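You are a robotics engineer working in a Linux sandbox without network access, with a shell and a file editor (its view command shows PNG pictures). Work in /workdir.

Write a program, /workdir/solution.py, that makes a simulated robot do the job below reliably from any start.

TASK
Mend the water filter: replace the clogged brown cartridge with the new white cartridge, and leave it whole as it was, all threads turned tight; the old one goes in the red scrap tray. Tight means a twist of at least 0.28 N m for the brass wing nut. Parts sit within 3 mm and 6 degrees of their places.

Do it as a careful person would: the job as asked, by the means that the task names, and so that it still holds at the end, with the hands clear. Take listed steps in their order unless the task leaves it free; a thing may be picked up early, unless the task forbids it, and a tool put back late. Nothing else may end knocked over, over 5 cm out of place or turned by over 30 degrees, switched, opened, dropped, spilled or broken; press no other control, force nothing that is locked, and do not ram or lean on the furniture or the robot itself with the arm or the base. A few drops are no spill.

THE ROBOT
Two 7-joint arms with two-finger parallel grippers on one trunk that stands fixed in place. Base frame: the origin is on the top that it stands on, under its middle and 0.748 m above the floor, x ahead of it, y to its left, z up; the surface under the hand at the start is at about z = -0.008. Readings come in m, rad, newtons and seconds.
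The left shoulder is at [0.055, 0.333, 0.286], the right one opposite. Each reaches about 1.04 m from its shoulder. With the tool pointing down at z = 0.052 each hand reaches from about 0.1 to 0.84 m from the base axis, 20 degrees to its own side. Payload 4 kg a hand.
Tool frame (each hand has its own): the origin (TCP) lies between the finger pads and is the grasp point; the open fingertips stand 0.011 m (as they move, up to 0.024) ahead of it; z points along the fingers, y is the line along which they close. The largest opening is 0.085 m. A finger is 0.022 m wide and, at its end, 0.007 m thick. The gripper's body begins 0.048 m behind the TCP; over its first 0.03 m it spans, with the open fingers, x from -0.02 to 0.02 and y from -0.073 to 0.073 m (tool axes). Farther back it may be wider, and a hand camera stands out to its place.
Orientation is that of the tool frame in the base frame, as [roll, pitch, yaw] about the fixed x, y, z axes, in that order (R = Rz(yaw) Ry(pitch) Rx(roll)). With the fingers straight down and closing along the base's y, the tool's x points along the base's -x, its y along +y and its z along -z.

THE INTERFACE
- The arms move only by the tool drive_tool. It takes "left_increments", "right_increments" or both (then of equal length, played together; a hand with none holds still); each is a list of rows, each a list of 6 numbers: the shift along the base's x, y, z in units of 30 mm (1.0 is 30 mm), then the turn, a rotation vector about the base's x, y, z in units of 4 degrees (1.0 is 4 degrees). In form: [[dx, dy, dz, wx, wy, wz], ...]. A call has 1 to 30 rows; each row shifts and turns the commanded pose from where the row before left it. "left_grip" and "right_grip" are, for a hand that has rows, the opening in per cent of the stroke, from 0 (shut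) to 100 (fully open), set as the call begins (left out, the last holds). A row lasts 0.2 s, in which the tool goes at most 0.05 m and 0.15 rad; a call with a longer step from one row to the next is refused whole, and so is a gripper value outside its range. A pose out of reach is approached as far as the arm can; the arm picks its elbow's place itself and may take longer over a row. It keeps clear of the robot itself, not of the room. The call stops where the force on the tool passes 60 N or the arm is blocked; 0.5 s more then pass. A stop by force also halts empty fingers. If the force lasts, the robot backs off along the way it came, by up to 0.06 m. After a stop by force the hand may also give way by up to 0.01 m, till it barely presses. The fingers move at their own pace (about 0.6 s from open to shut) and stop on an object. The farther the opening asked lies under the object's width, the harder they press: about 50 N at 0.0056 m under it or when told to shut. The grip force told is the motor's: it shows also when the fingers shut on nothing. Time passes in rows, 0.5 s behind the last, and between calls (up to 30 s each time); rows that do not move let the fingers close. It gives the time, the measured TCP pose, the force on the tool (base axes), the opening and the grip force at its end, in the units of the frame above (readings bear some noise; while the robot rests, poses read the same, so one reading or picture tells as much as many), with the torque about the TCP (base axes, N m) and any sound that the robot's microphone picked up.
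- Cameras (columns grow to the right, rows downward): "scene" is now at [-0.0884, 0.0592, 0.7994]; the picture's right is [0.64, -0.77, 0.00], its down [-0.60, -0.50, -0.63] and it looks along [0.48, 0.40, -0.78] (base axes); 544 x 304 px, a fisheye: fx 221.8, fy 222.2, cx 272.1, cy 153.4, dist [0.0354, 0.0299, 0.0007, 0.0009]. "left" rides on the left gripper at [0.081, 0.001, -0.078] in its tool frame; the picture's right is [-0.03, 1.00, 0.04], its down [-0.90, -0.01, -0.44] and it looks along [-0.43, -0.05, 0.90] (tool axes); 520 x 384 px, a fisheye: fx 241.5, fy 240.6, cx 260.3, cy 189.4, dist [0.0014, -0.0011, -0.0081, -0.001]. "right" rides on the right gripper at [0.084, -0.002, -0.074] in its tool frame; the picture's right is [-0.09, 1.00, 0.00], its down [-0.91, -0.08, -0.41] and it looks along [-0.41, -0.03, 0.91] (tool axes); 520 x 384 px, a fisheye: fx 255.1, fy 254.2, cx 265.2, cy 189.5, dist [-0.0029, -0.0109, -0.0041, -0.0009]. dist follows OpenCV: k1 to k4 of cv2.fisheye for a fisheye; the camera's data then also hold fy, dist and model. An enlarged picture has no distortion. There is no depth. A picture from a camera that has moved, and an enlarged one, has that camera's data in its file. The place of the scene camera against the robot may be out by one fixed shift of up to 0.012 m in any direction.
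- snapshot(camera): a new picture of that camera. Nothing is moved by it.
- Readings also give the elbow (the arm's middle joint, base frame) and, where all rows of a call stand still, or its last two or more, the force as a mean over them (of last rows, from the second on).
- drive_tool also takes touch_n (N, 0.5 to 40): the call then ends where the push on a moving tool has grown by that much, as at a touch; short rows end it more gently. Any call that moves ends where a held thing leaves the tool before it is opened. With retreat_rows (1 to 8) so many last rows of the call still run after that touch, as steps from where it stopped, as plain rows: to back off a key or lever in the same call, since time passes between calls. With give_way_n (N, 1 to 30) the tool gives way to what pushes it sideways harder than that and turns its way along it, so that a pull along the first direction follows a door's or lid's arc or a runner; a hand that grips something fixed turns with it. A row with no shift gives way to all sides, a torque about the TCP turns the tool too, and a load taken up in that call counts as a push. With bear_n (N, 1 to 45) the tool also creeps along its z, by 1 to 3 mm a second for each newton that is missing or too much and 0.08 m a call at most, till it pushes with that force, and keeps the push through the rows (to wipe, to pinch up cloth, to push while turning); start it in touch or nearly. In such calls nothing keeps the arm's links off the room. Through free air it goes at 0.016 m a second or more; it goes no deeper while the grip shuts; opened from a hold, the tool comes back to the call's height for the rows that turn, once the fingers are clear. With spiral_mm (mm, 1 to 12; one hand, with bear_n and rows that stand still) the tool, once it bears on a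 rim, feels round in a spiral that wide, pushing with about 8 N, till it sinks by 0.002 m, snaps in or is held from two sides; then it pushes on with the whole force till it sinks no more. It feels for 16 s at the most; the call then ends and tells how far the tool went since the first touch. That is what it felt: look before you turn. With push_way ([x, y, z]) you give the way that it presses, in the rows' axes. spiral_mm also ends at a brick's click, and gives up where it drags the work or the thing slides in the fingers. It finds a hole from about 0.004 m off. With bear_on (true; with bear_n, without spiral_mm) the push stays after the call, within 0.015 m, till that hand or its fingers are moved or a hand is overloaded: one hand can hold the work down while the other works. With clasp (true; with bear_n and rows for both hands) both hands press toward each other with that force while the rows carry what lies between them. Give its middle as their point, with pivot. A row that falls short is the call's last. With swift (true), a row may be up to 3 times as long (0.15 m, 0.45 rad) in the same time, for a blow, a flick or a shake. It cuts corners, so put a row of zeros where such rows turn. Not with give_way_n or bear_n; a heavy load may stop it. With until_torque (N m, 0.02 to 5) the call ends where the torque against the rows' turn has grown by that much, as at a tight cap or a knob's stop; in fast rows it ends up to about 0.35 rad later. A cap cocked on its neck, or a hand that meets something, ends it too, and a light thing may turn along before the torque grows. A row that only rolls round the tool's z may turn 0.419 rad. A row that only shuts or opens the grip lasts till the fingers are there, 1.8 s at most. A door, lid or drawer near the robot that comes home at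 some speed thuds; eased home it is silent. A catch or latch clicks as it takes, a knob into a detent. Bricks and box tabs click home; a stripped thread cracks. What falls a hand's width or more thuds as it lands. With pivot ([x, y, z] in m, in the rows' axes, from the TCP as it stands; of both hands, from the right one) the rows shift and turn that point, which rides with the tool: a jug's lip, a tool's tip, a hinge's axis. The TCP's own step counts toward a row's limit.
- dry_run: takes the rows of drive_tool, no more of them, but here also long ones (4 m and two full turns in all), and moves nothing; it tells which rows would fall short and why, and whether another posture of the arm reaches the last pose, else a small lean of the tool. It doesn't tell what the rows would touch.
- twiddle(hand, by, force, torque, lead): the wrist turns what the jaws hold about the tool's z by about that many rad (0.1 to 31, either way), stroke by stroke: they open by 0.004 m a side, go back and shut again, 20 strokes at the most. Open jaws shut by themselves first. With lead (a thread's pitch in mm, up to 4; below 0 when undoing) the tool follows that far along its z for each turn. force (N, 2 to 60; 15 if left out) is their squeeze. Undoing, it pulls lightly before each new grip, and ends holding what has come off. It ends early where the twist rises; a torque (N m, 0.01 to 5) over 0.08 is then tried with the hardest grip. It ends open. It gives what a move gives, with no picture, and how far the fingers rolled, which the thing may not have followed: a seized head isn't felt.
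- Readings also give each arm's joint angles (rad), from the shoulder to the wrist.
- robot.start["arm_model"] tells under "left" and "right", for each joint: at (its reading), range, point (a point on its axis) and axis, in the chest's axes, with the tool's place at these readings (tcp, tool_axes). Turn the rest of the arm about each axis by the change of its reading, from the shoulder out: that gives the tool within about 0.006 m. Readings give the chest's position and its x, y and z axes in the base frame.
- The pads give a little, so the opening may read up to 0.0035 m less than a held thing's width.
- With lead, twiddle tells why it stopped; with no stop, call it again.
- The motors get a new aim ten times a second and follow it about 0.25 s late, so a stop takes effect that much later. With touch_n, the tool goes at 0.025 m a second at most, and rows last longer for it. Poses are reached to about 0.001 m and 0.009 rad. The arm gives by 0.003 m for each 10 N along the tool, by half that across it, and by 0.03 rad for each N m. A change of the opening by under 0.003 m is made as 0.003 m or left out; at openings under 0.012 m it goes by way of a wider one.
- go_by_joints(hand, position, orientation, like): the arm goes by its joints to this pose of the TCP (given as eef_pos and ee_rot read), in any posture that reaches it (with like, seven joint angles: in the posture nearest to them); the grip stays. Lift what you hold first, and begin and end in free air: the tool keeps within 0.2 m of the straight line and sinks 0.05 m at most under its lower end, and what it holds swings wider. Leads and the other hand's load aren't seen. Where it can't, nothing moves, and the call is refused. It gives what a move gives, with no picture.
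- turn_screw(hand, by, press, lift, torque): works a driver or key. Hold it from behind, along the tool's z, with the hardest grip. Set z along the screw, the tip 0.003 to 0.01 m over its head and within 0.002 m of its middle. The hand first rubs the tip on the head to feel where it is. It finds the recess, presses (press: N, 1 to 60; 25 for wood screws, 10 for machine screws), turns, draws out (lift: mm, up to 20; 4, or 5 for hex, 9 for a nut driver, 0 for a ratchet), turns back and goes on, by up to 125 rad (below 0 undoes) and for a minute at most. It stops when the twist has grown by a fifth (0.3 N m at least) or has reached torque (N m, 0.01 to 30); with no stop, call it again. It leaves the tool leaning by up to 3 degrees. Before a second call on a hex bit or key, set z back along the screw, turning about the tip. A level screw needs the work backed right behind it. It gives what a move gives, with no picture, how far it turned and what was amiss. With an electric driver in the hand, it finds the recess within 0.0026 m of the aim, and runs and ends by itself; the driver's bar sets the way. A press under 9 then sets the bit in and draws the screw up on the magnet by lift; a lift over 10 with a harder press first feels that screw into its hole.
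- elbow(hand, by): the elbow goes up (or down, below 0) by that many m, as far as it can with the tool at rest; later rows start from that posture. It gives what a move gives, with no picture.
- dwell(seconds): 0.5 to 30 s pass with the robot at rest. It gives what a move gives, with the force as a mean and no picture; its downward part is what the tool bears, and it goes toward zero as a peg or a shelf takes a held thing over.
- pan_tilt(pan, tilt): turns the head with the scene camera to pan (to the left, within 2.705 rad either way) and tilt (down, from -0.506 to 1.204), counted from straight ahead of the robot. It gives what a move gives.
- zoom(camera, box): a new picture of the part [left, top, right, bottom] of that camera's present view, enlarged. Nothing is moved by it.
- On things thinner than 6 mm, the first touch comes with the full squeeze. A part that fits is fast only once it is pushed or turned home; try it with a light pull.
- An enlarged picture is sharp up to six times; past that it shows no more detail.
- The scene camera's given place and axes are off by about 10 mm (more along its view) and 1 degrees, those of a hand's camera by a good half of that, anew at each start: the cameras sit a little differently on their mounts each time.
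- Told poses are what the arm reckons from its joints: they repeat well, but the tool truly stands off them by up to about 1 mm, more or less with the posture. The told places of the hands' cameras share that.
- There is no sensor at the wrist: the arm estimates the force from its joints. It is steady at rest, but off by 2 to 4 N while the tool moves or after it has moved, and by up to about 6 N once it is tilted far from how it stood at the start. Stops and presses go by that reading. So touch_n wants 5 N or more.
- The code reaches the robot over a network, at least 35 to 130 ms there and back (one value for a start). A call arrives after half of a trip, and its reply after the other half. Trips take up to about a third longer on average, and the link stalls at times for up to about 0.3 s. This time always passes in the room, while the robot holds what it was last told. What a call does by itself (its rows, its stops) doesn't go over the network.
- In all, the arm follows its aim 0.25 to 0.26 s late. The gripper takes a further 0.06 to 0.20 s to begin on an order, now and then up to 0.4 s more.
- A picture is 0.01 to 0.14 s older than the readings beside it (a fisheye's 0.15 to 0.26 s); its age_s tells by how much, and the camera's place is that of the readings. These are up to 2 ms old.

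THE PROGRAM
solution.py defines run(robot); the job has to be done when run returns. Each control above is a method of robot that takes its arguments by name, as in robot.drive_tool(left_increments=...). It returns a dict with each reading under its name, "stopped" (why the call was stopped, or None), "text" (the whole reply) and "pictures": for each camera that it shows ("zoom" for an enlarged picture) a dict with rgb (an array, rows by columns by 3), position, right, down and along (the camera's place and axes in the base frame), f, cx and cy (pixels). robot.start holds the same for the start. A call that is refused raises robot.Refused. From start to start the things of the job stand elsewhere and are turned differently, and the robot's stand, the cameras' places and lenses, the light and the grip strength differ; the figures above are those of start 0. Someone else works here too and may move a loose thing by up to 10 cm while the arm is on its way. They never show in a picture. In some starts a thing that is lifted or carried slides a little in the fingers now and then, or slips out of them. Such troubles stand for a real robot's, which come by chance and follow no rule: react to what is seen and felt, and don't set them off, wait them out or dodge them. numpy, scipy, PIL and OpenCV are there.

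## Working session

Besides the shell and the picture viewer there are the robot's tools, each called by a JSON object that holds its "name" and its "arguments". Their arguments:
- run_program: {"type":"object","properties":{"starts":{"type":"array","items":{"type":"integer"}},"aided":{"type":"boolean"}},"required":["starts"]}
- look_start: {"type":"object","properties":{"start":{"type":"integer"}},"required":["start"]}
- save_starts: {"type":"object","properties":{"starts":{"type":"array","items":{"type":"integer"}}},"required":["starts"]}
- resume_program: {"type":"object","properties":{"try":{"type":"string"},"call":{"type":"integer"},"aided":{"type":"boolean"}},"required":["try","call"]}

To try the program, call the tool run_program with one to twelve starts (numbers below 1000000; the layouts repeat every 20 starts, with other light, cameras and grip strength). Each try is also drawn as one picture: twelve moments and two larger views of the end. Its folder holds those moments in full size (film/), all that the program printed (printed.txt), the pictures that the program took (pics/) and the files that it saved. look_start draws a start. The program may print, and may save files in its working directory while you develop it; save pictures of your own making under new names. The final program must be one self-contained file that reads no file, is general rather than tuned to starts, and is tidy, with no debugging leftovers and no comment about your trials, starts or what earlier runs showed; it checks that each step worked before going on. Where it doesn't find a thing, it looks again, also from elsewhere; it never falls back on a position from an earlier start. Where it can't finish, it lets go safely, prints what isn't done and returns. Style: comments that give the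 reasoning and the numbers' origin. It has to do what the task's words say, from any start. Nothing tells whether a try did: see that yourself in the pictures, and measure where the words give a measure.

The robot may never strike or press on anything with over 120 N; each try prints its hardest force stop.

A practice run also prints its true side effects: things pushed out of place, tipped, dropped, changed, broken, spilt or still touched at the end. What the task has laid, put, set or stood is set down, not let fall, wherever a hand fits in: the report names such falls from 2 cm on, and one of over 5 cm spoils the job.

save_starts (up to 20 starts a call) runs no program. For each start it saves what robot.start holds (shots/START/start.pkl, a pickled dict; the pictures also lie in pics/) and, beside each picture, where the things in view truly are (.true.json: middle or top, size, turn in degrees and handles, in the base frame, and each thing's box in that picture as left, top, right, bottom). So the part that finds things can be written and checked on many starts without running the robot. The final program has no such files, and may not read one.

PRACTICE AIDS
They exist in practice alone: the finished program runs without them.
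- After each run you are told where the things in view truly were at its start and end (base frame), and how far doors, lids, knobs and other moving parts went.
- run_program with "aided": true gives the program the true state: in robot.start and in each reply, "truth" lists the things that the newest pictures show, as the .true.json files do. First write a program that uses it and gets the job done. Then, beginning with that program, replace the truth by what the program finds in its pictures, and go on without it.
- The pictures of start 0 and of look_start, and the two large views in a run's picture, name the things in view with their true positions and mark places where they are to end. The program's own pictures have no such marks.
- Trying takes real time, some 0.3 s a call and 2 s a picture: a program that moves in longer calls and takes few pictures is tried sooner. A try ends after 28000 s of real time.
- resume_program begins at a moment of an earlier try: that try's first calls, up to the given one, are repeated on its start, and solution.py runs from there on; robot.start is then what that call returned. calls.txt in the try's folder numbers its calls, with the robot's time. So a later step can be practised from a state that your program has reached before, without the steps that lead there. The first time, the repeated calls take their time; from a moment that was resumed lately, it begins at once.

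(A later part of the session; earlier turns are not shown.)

View /workdir/pics/m.png

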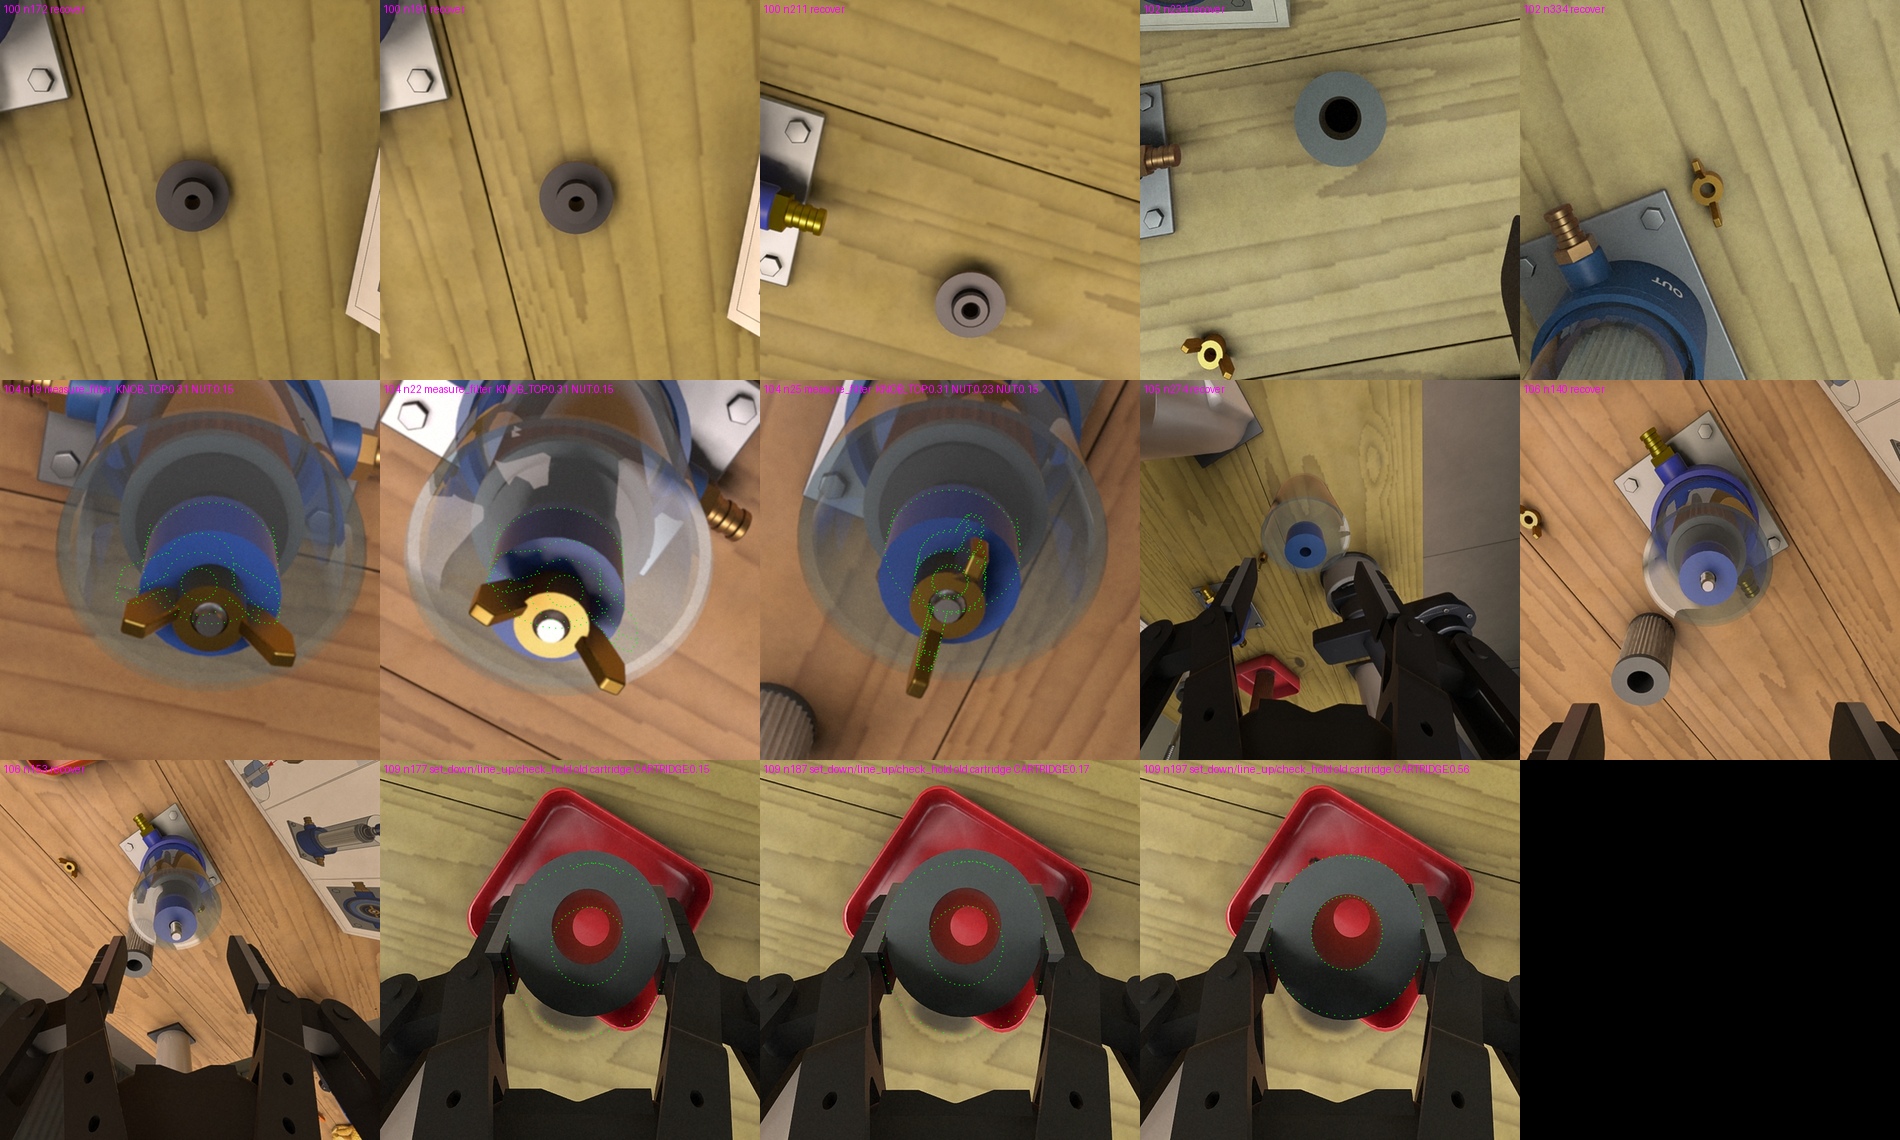

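```bash
cd /workdir && wc -l src/*.py && cat src/p0_head.py src/p1_vision.py
```

```text
   77 src/p0_head.py
  268 src/p1_vision.py
   71 src/p2_survey.py
  147 src/p3_arm.py
  455 src/p4_job.py
 1018 total
"""Replace the cartridge of the water filter."""
import math
from collections import namedtuple

import cv2
import numpy as np
from scipy.spatial.transform import Rotation

UP = np.array([0.0, 0.0, 1.0])


class Mishap(Exception):
    """A step did not give the result that it should."""


def turn(vector):
    """The rotation matrix of a rotation vector."""
    return cv2.Rodrigues(np.asarray(vector, float))[0]


def turn_between(start, end):
    """The rotation vector, in base axes, that takes one orientation to another."""
    return Rotation.from_matrix(end @ start.T).as_rotvec()


def at(place, height):
    return np.array([place[0], place[1], height])


def apart(a, b):
    """Distance seen from above."""
    return np.linalg.norm(np.asarray(a)[..., :2] - np.asarray(b)[..., :2], axis=-1)


def bearing(vector):
    return math.atan2(vector[1], vector[0])


def heading(angle):
    return np.array([math.cos(angle), math.sin(angle), 0.0])


def wrap(angle, period=2 * math.pi):
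    return (angle + period / 2) % period - period / 2


class Pose(namedtuple("Pose", "p R scale", defaults=(np.eye(3), 1.0))):
    """Place, orientation and size factor of a thing or a tool."""

    def to_base(self, points):
        return self.p + self.scale * np.asarray(points) @ self.R.T

    def to_own(self, points):
        return (np.asarray(points) - self.p) @ self.R / self.scale

    def carry(self, rider):
        """The base pose of something whose pose is given in this one's frame."""
        return Pose(self.to_base(rider.p), self.R @ rider.R, rider.scale)

    def relate(self, other):
        """Another pose in this one's frame."""
        return Pose(self.to_own(other.p), self.R.T @ other.R, other.scale)

    def shifted(self, shift):
        return self._replace(p=self.p + shift)

    def nudged(self, step):
        """Shifted along the base axes, turned about its own and resized (3 + 3 + 1 numbers)."""
        return Pose(self.p + step[:3], self.R @ turn(step[3:6]), self.scale + step[6])


def fingertip(width):
    """How far the fingertips stand ahead of the TCP: they swing on 57.5 mm links,
    which gives the stated 11 mm when open and 24 mm when shut."""
    return math.sqrt(0.0575 ** 2 - (width / 2 - 0.0057) ** 2) - 0.033


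# ---------------------------------------------------------------- shapes

def points_on(lines, eye):
    """Points along straight edges, about 1 mm apart as the eye sees them, and their directions."""
    points, ways = [], []
    for a, b in np.reshape(lines, (-1, 2, 3)):
        seen_length = np.linalg.norm(np.cross(b - a, eye - a)) / np.linalg.norm(eye - a)
        count = min(int(seen_length / 0.001), 20)
        points += [a + (k + 0.5) / count * (b - a) for k in range(count)]
        ways += [(b - a) / np.linalg.norm(b - a)] * count
    return np.reshape(points, (-1, 3)), np.reshape(ways, (-1, 3))


class Shape:
    """The edges of a turned part, with z along its axis and the origin in its foot.

    drums: (radius, foot, top) of the solid cylinders, which have outlines and hide things;
    rings: (radius, height) of the round edges; wing: corners (x, z) of a wing plate.
    The numbers are given in mm and kept in m.
    """
    WING_HALF = 0.0018

    def __init__(self, drums, rings, wing=()):
        self.drums = np.reshape(drums, (-1, 3)) / 1000
        self.rings = np.reshape(rings, (-1, 2)) / 1000
        self.wing = np.reshape(wing, (-1, 2)) / 1000

    def edges(self, eye):
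        """Points on all edges and outlines for an eye at this place, and their directions."""
        points, ways = [], []
        for radius, height in self.rings:
            a = np.linspace(0, 2 * math.pi, int(np.clip(radius * 4000, 24, 64)), endpoint=False)
            points.append(np.c_[radius * np.cos(a), radius * np.sin(a), np.full_like(a, height)])
            ways.append(np.c_[-np.sin(a), np.cos(a), np.zeros_like(a)])
        lines = []
        for radius, foot, top in self.drums:
            if math.hypot(*eye[:2]) > 1.2 * radius:
                graze = math.acos(radius / math.hypot(*eye[:2]))
                for side in (graze, -graze):
                    spot = radius * heading(bearing(eye) + side)
                    lines.append((at(spot, foot), at(spot, top)))
        for side in (1, -1):
            near, far = ([np.array([side * x, y, z]) for x, z in self.wing]
                         for y in (self.WING_HALF, -self.WING_HALF))
            lines += [*zip(near, near[1:]), *zip(far, far[1:]), *zip(near[1:-1], far[1:-1])]
        straight = points_on(lines, eye)
        return np.vstack([*points, straight[0]]), np.vstack([*ways, straight[1]])

    def contains(self, points, skin=0.0002):
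        x, y, z = np.moveaxis(points, -1, 0)
        radial = np.hypot(x, y)
        inside = np.zeros(x.shape, bool)
        if len(self.wing):
            inside = np.abs(y) < self.WING_HALF - skin
            for a, b in zip(self.wing, np.roll(self.wing, -1, axis=0)):
                dx, dz = (b - a) / np.linalg.norm(b - a)
                inside &= dx * (z - a[1]) - dz * (np.abs(x) - a[0]) > skin
        for radius, foot, top in self.drums:
            inside |= (radial < radius - skin) & (z > foot + skin) & (z < top - skin)
        return inside

    def own_edges(self, eye):
        """The edges that the part doesn't hide itself, found by walking from each to the eye."""
        points, ways = self.edges(eye)
        rays = (eye - points) / np.linalg.norm(eye - points, axis=1, keepdims=True)
        seen = ~self.contains(points + np.geomspace(0.0005, 0.1, 30)[:, None, None] * rays).any(axis=0)
        return points[seen], ways[seen]

    def visible_edges(self, pose, view):
        points, ways = self.own_edges(pose.to_own(view.eye))
        seen = view.shows(pose.to_base(points))
        return points[seen], ways[seen]


class Pads:
    """The outline of the two finger pads as their own hand's camera sees it, in the tool frame."""

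    def __init__(self, width):
        self.width = width

    def own_edges(self, eye):
        # A pad is 21.7 x 6.55 x 37.2 mm. Its tip has corners of radius 4.7 mm, so the
        # line of sight grazes it 1.7 mm behind the tip and 1 mm inside its edge.
        tip, half, lines = fingertip(self.width), 0.01085, []
        inner = self.width / 2 - 0.00017
        outer = inner + 0.00655
        for side in (1, -1):
            lines.append(np.array([[(-half, inner, -0.034), (-half, inner, -0.007)],
                                   [(-0.006, inner, 0), (0.006, inner, 0)],
                                   [(0.0098, inner + 0.0005, -0.0017), (0.0098, outer - 0.001, -0.0017)],
                                   [(half, outer, -0.005), (half, outer, -0.012)],
                                   [(-half, inner + 0.0003, -0.0372), (-half, inner + 0.0014, -0.0372)]])
                         * [1, side, 1] + tip * UP)
        return points_on(lines, eye)

    @staticmethod
    def visible_edges(pose, view):
        return Pads(view.width).own_edges(pose.to_own(view.eye))


# ---------------------------------------------------------------- pictures

def sample(image, pixels):
    """The image's values at an array of (column, row) places, two-dimensional itself."""
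    return cv2.remap(image, pixels.astype(np.float32), None, cv2.INTER_LINEAR)


def camera_of(picture):
    return Pose(np.array(picture["position"]), np.column_stack([picture[k] for k in ("right", "down", "along")]))


def enlarge(robot, name, lens, own, radius):
    """A view of the ball of this radius round a point given in the camera's own axes.

    `lens` is a full picture of that camera. Its fisheye is taken as ideal, which is
    near enough to choose the box; boxes under 88 px would pass the sixfold limit."""
    rows, columns = lens["rgb"].shape[:2]
    half = int(np.clip(lens["f"] * math.atan(radius / np.linalg.norm(own)), 44, rows // 2 - 8))
    middle = [lens["cx"], lens["cy"]] + lens["f"] * math.atan2(math.hypot(*own[:2]), own[2]) * heading(bearing(own))[:2]
    column, row = (int(v) for v in np.clip(middle, half, [columns - half, rows - half]))
    reply = robot.zoom(camera=name, box=[column - half, row - half, column + half, row + half])
    return View(reply["pictures"]["zoom"])


class View:
    """An enlarged (so undistorted) picture with its camera, and the hand that it rides on."""

    def __init__(self, picture):
        self.rgb = np.asarray(picture["rgb"], np.float32)
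        self.focal = picture["f"]
        self.centre = np.array([picture["cx"], picture["cy"]])
        self.camera = camera_of(picture)
        self.tool = self.width = None

    @property
    def eye(self):
        return self.camera.p

    def project(self, points):
        own = self.camera.to_own(points)
        return self.centre + self.focal * own[..., :2] / np.maximum(own[..., 2:], 0.001)

    def normals(self, points, ways):
        """Unit vectors in the picture across edges that run through the points."""
        along = self.project(points + 0.0001 * ways) - self.project(points)
        return along[..., ::-1] * [1, -1] / (np.linalg.norm(along, axis=-1, keepdims=True) + 1e-12)

    def pixel_size(self, point):
        return self.camera.to_own(point)[2] / self.focal

    def shows(self, points):
        """Which points lie in the picture and not behind the camera's own fingers or palm."""
        pixels = self.project(points)
        shown = ((pixels > 4) & (pixels < np.array(self.rgb.shape[1::-1]) - 5)).all(axis=-1)
        if self.tool is None:
            return shown
        eye, own = self.tool.to_own(self.eye), self.tool.to_own(points)
        tip, pad = fingertip(self.width), self.width / 2
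        # The line of sight is tested where it crosses planes through the hand's thickness.
        for x in (-0.019, -0.011, -0.005, 0.0, 0.005, 0.011, 0.019):
            share = (eye[0] - x) / np.maximum(eye[0] - own[..., :1], 1e-6)
            _, y, z = np.moveaxis(eye + share * (own - eye), -1, 0)
            y = np.abs(y)
            hand = (z < -0.046) | (z < tip - 0.04) & (y > pad)
            if abs(x) < 0.012:
                hand |= (z < tip + 0.001) & (y > pad - 0.001) & (y < pad + 0.009 + 0.6 * (tip - z))
            shown &= ~(hand & (share[..., 0] < 1))
        return shown


# ---------------------------------------------------------------- fitting shapes to pictures

# Model points (own frame), the edge pixels found for them, the normals there, how well each counts.
Match = namedtuple("Match", "view points pixels normals weights")
FAINT = 3.0  # grey levels a pixel: an edge this weak is hardly told from grain and counts half


def match_edges(view, pose, points, ways, reach):
    """For each model point, the likeliest edge within about `reach` pixels across its line."""
    places = pose.to_base(points)
    pixels, normals = view.project(places), view.normals(places, ways @ pose.R.T)
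    offsets = np.arange(-math.ceil(2 * reach) - 3, math.ceil(2 * reach) + 4)
    strip = pixels[:, None] + offsets[:, None] * normals[:, None]
    along = (normals[:, ::-1] * [1, -1])[:, None]
    # Averaging along the edge calms the grain and blurs edges that run another way.
    colours = np.array([sample(view.rgb, strip + k * along) for k in (-3, -1.5, 0, 1.5, 3)])
    across = np.linalg.norm(np.gradient(colours.mean(axis=0), axis=1), axis=2)
    askew = np.linalg.norm(colours[3:].mean(axis=0) - colours[:2].mean(axis=0), axis=2) / 4.5
    before, here, after = across[:, :-2], across[:, 1:-1], across[:, 2:]
    strength = np.maximum(here - 1.5 * askew[:, 1:-1], 0) * ((here >= before) & (here > after))
    nearness = np.exp(-0.5 * (offsets[1:-1] / reach) ** 2)
    best = np.arange(len(points)), np.argmax(np.sqrt(strength) * nearness, axis=1)
    peak = 0.5 * (after[best] - before[best]) / np.maximum(2 * here[best] - before[best] - after[best], 1e-6)
    found = pixels + (offsets[1:-1][best[1]] + np.clip(peak, -1, 1))[:, None] * normals
    return Match(view, points, found, normals, strength[best] ** 2 / (strength[best] ** 2 + FAINT ** 2))


def misses(match, pose):
    gap = match.view.project(pose.to_base(match.points)) - match.pixels
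    return (gap * match.normals).sum(axis=1)


def solve(errors, weights, slack, step, reach):
    """Robust least squares. `slack` tells how far each number may be off zero; 0 holds it there."""
    free = np.flatnonzero(slack)
    step = step.copy()
    for _ in range(3):
        now = errors(step)
        slope = np.column_stack([(errors(step + 1e-3 * slack[k] * np.eye(len(step))[k]) - now) / 1e-3
                                 for k in free])
        weighted = slope.T * weights / (1 + (now / reach) ** 2) / reach ** 2
        step[free] -= slack[free] * np.linalg.solve(weighted @ slope + np.eye(len(free)),
                                                    weighted @ now + step[free] / slack[free])
    return step


def slack(across=0.005, height=0.0, tilt=0.0, yaw=0.0, size=0.0):
    return np.array([across, across, height, tilt, tilt, yaw, size])


def fit(shape, guess, views, freedom, reaches=(6, 4, 2.5, 1.5, 1.5)):
    """The pose near the guess that lays the shape's edges on the pictures' edges,
    and the share of its visible edges that then lie on one."""
    step = np.zeros(7)
    for reach in reaches:
        pose = guess.nudged(step)
        edges = [(view, *shape.visible_edges(pose, view)) for view in views]
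        matches = [match_edges(view, pose, points, ways, reach) for view, points, ways in edges
                   if len(points) > 15]
        if not matches:
            return guess, 0.0
        weights = np.concatenate([m.weights for m in matches])

        def errors(trial):
            return np.concatenate([misses(m, guess.nudged(trial)) for m in matches])

        step = solve(errors, weights, freedom, step, reach / 2)
    # An edge counts as found within 1.2 px, or in a close view within 0.3 mm.
    near = np.concatenate([np.full(len(m.points), max(1.2, 0.0003 / m.view.pixel_size(guess.p))) for m in matches])
    return guess.nudged(step), float(np.mean(weights * (np.abs(errors(step)) < near)))


def candidates(shape, guess, view, span, count=5):
    """The best places for the shape within `span` of the guess, at the guess's height.

    Each model point scores +1 on an edge of its own direction and -1 on one across it,
    so that wood grain and clutter average out."""
    cell = max(2 * view.pixel_size(guess.p), span / 100)
    smooth = cv2.GaussianBlur(view.rgb, (0, 0), 1.0)
    gy, gx = np.gradient(smooth, axis=(0, 1))
    xx, xy, yy = (gx * gx).sum(axis=2), (gx * gy).sum(axis=2), (gy * gy).sum(axis=2)
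    field = cv2.GaussianBlur(np.dstack([xx - yy, 2 * xy]) / (xx + yy + (2 * FAINT) ** 2)[..., None], (0, 0), 1.0)
    steps = np.arange(-span, span + cell, cell)
    shifts = np.dstack([*np.meshgrid(steps, steps), np.zeros((len(steps),) * 2)])
    score = np.zeros(shifts.shape[:2])
    # Outlines change with the line of sight, so they are worked out anew for each tile.
    tiles = np.array_split(np.arange(len(steps)), math.ceil(2 * span / (0.3 * (view.eye - guess.p)[2])))
    for tile in (np.ix_(rows, columns) for rows in tiles for columns in tiles):
        middle = shifts[tile].mean(axis=(0, 1))
        points, ways = shape.own_edges(guess.to_own(view.eye - middle))
        points = guess.to_base(points)[::2]
        for point, (nx, ny) in zip(points, view.normals(points + middle, ways[::2] @ guess.R.T)):
            score[tile] += sample(field, view.project(point + shifts[tile])) @ [nx * nx - ny * ny, 2 * nx * ny] / len(points)
    peaks = np.argwhere(score >= cv2.dilate(score, np.ones((7, 7))))
    peaks = sorted(map(tuple, peaks), key=lambda k: -score[k])[:count]
    return [guess._replace(p=guess.p + shifts[k]) for k in peaks]
```

```bash
cd /workdir && cat src/p2_survey.py src/p3_arm.py
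```

```text
# ---------------------------------------------------------------- the parts

# Sizes in mm, measured on the parts; all of them are multiplied by the size factor found on the spot.
CARTRIDGE = Shape([(27, 0, 2.5), (26, 2.5, 89.5), (27, 89.5, 92)], [(27, 92), (12.4, 92), (27, 0), (12.4, 0)])
CAP = Shape([(11, 0, 8), (22, 8, 12), (12, 12, 24)], [(22, 12), (22, 8), (12, 24), (4.6, 24)])
DOME = Shape([(17, 117, 135)], [(17, 135), (4.6, 135), (17, 117), (40.6, 117)])
HUB = Shape([(8.5, 0, 11)], [(8.5, 11), (4.3, 11)])
NUT = Shape([(8.5, 0, 11)], [(8.5, 11), (4.3, 11), (8.5, 0), (4.3, 0)],
            [(8.5, 0), (18.6, 12), (18.7, 21), (14, 21.5), (7.4, 11.5)])
KNOB_TOP = Shape([(17, -18, 0)], [(17, 0)])
KNOB_WITH_HUB = Shape([(17, 117, 135), (8.5, 135, 147)], [(17, 135), (8.5, 147), (4.3, 147)])


# ---------------------------------------------------------------- the table seen from above

AHEAD = np.array([0.28, 0.0, 0.0])  # a place on the table that both arms reach


class Plan:
    """A picture laid flat on a level plane, in cells of 4 mm."""
    CELL = 0.004

    def __init__(self, view, middle, span):
        steps = np.arange(-span, span, self.CELL)
        self.places = middle + np.dstack([*np.meshgrid(steps, steps), np.zeros((len(steps),) * 2)])
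        self.shown = view.shows(self.places)
        self.rgb = cv2.medianBlur(sample(view.rgb, view.project(self.places)), 3)
        # Ratios of the channels, as logarithms, don't change with the brightness.
        self.tint = -np.diff(np.log(self.rgb + 8), axis=2)

    def blue(self):
        return self.shown & (self.tint.sum(axis=2) < -0.3)

    def red(self):
        """The tray is over 1.8 times as red as green, and wood under 1.6; brass and brown lack blue too."""
        return self.shown & (self.tint[..., 0] > 0.6) & (self.tint[..., 1] < 0.8 * self.tint[..., 0])

    def bare(self):
        """Cells with the table's tint, which is that of most cells just ahead of the robot."""
        wood = np.median(self.tint[self.shown & (apart(self.places, AHEAD) < 0.25)], axis=0)
        off = self.tint - wood
        # Where red is overexposed, a lack of it tells nothing.
        off[..., 0] = np.where(self.rgb[..., 0] > 248, np.maximum(off[..., 0], 0), off[..., 0])
        bare = self.shown & (np.linalg.norm(off, axis=2) < 0.4 * np.linalg.norm(wood))
        return cv2.medianBlur(bare.astype(np.uint8), 7) > 0


def filter_sightings(view):
    """Where the filter may stand, the likeliest first: a blue knob 17 cm up, over a blue base,
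    with bare table round it. The leaflet's pictures of it fail the last test."""
    def share(mask, blur):
        return cv2.GaussianBlur(mask.astype(np.float32), (0, 0), blur / Plan.CELL)

    low, high = (Plan(view, at(AHEAD, height), 0.6) for height in (0.0, 0.165))
    score = share(high.blue(), 0.012) * share(low.blue(), 0.03) * share(low.bare(), 0.06)
    peaks = np.argwhere((score >= cv2.dilate(score, np.ones((25, 25)))) & (score > 1e-4))
    return [low.places[k] for k in sorted(map(tuple, peaks), key=lambda k: -score[k])[:3]]


def tray_outline(view, middle, span):
    """The corners of the tray's rim, which stands 30 mm high and measures 12 to 18 cm a side, or None."""
    plan = Plan(view, middle + 0.025 * UP, span)
    red = cv2.morphologyEx(plan.red().astype(np.uint8), cv2.MORPH_CLOSE, np.ones((5, 5)))
    blobs = cv2.findContours(red, cv2.RETR_EXTERNAL, cv2.CHAIN_APPROX_SIMPLE)[0]
    for blob in sorted(map(cv2.convexHull, blobs), key=cv2.contourArea, reverse=True):
        box = cv2.minAreaRect(blob)
        if 0.095 < min(box[1]) * Plan.CELL and max(box[1]) * Plan.CELL < 0.23:
            return plan.places[0, 0] + np.c_[cv2.boxPoints(box) * Plan.CELL, np.zeros(4)]
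    return None


# ---------------------------------------------------------------- an arm

UPPER_ARM, FOREARM, HAND = 0.4208, 0.3143, 0.3095  # between the joints of the robot's arm model
REACH = 0.727  # from the shoulder to the wrist, with the elbow still bent by 0.3 rad
STROKE = 0.085
ROW_SHIFT, ROW_TURN = 0.03, math.radians(4)  # the units of drive_tool


def pointing(yaw, lean=0.0):
    """Fingers down and the camera's side toward `yaw`; a lean swings the fingertips that way."""
    return turn(yaw * UP) @ np.diag([1.0, -1.0, -1.0]) @ turn([0, lean, 0])


class Arm:
    """One arm with its gripper and camera. `aim` follows the pose that the robot was last told."""

    def __init__(self, robot, side):
        self.robot, self.side, self.reading = robot, side, robot.start
        model = robot.start["arm_model"][side]
        self.shoulder = robot.start["chest position"] + at(model["point"][0], model["point"][1][2])
        self.sense = np.sign(model["axis"][0][2])  # the arms' rolling joints count opposite ways
        self.aim = self.tool
        self.lens = robot.start["pictures"][side]
        self.tool_from_told_camera = camera_of(self.lens).relate(self.tool)
        self.mount = self.tool.relate(camera_of(self.lens))
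        self.calibrated = self.resting = False

    def read(self, name):
        return np.array(self.reading[f"{self.side}_{name}"])

    @property
    def tool(self):
        return Pose(self.read("eef_pos"), Rotation.from_euler("xyz", self.read("ee_rot")).as_matrix())

    @property
    def width(self):
        return float(self.read("gripper_width"))

    def posture(self, pose):
        """Joint angles that reach the pose with the elbow straight up, or None.

        The bounds keep the elbow and the wrist about 0.15 rad from the ends of their ranges."""
        wrist = pose.to_base([0, 0, -HAND]) - self.shoulder
        reach, out = np.linalg.norm(wrist), math.hypot(*wrist[:2])
        if not (0.27 < reach < REACH and out > 0.15):
            return None
        elbow = math.acos((reach ** 2 - UPPER_ARM ** 2 - FOREARM ** 2) / (2 * UPPER_ARM * FOREARM))
        lift = math.atan2(out, wrist[2]) - math.atan2(FOREARM * math.sin(elbow), UPPER_ARM + FOREARM * math.cos(elbow))
        rest = (turn(bearing(wrist) * UP) @ turn([0, lift + elbow, 0])).T @ pose.R * [-1, -1, 1]
        roll = wrap(bearing(rest[:, 2]), math.pi)
        rest = turn(-roll * UP) @ rest
        bend, spin = math.atan2(rest[0, 2], rest[2, 2]), math.atan2(rest[1, 0], rest[1, 1])
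        if abs(bend) > 1.9 or abs(spin) > 2.6:
            return None
        return [self.sense * bearing(wrist), lift, 0.0, elbow, -self.sense * roll, bend, -self.sense * spin]

    def raised(self, pose, height):
        """The pose lifted toward this height, as far as the arm reaches."""
        wrist = pose.to_base([0, 0, -HAND]) - self.shoulder
        room = math.sqrt(max((REACH - 0.002) ** 2 - wrist[0] ** 2 - wrist[1] ** 2, 0)) - wrist[2]
        return pose.shifted(max(min(height - pose.p[2], room), 0) * UP)

    def swing(self, pose):
        """A long move, by the joints: that also undoes the drift of the elbow in straight moves."""
        angles = Rotation.from_matrix(pose.R).as_euler("xyz")
        self.reading = self.robot.go_by_joints(hand=self.side, position=pose.p.tolist(), orientation=angles.tolist(),
                                               like=[float(q) for q in self.posture(pose)])
        self.aim, self.resting = pose, False
        if self.reading["stopped"]:
            self.aim = self.tool
            raise Mishap(f"the {self.side} arm stopped: {self.reading['stopped']}")

    def drive(self, shift=(0, 0, 0), rotation=(0, 0, 0), rows=1, **options):
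        """A straight move in so many equal rows. Tells whether a touch or twist, as asked for, ended it."""
        shift, rotation = np.divide(shift, rows), np.divide(rotation, rows)
        row = np.r_[shift / ROW_SHIFT, rotation / ROW_TURN].tolist()
        self.resting = False
        for count in [30] * (rows // 30) + [rows % 30] * (rows % 30 > 0):
            self.reading = self.robot.drive_tool(**{f"{self.side}_increments": [row] * count}, **options)
            stopped = self.reading["stopped"]
            if not stopped:
                self.aim = Pose(self.aim.p + count * shift, turn(count * rotation) @ self.aim.R)
            elif "force on the tool changed" in self.reading["text"]:
                self.aim = self.aim.shifted(shift * ((self.tool.p - self.aim.p) @ shift) / (shift @ shift))
                return True
            else:
                self.aim = self.tool
                if "torque grew" in self.reading["text"]:
                    return True
                raise Mishap(f"the {self.side} arm stopped: {stopped}")
        return False

    def move(self, pose, pace=0.02, **options):
        """Straight to a pose, `pace` m a row at the most."""
        shift, rotation = pose.p - self.aim.p, turn_between(self.aim.R, pose.R)
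        rows = math.ceil(max(np.linalg.norm(shift) / pace, np.linalg.norm(rotation) / 0.13, 1))
        return self.drive(shift, rotation, rows, **options)

    def spin(self, angle, rise=0.0, pace=0.4, **options):
        """Roll the upright tool about the vertical, `pace` rad a row at the most."""
        return self.drive(rise * UP, angle * UP, math.ceil(max(abs(angle) / pace, 1)), **options)

    def lower(self, height, force=10, pace=0.005):
        """Feel down to a height. Tells whether something stood in the way.

        The force is only an estimate, so a touch counts when it comes twice at one height."""
        touched = math.inf
        while self.aim.p[2] > height + 0.0002:
            if not self.move(self.aim._replace(p=at(self.aim.p, height)), pace, touch_n=force):
                break
            if self.tool.p[2] > touched - 0.0007:
                return True
            touched = self.tool.p[2]
        return False

    def grip(self, width):
        self.drive(**{f"{self.side}_grip": 100 * min(width / STROKE, 1.0)})

    def look(self, point, radius):
        """A view round a point. Pictures are up to 0.26 s old, so the arm first comes to rest."""
        if not self.resting:
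            self.drive()
            self.resting = True
        view = enlarge(self.robot, self.side, self.lens, self.tool.carry(self.mount).to_own(point), radius)
        view.tool, view.width = view.camera.carry(self.tool_from_told_camera), self.width
        view.camera = view.tool.carry(self.mount)
        return view

    def calibrate(self):
        """Find how the camera truly sits from where it sees the finger pads, at two openings.

        Its told place may be 10 mm off; this leaves about 0.3 mm across and 0.6 mm along the tool."""
        views = []
        for width, radius in ((0.05, 0.05), (STROKE, 0.07)):
            self.grip(width)
            views.append(self.look(self.tool.p, radius))
        first = views[0]
        pads = Pads(first.width)
        guesses = [candidates(pads, first.tool.shifted(lift * UP), first, 0.03, 1)[0]
                   for lift in np.linspace(-0.018, 0.018, 7)]
        seen, _ = max((fit(pads, guess, [first], slack(0.01, 0.01)) for guess in guesses), key=lambda f: f[1])
        seen, share = fit(pads, seen, views, slack(0.01, 0.01, 0.008, 0.012), (6, 4, 2.5, 1.5, 1, 0.7, 0.7))
        self.calibrated = share > 0.7
        if self.calibrated:
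            self.mount = seen.relate(first.camera)
```

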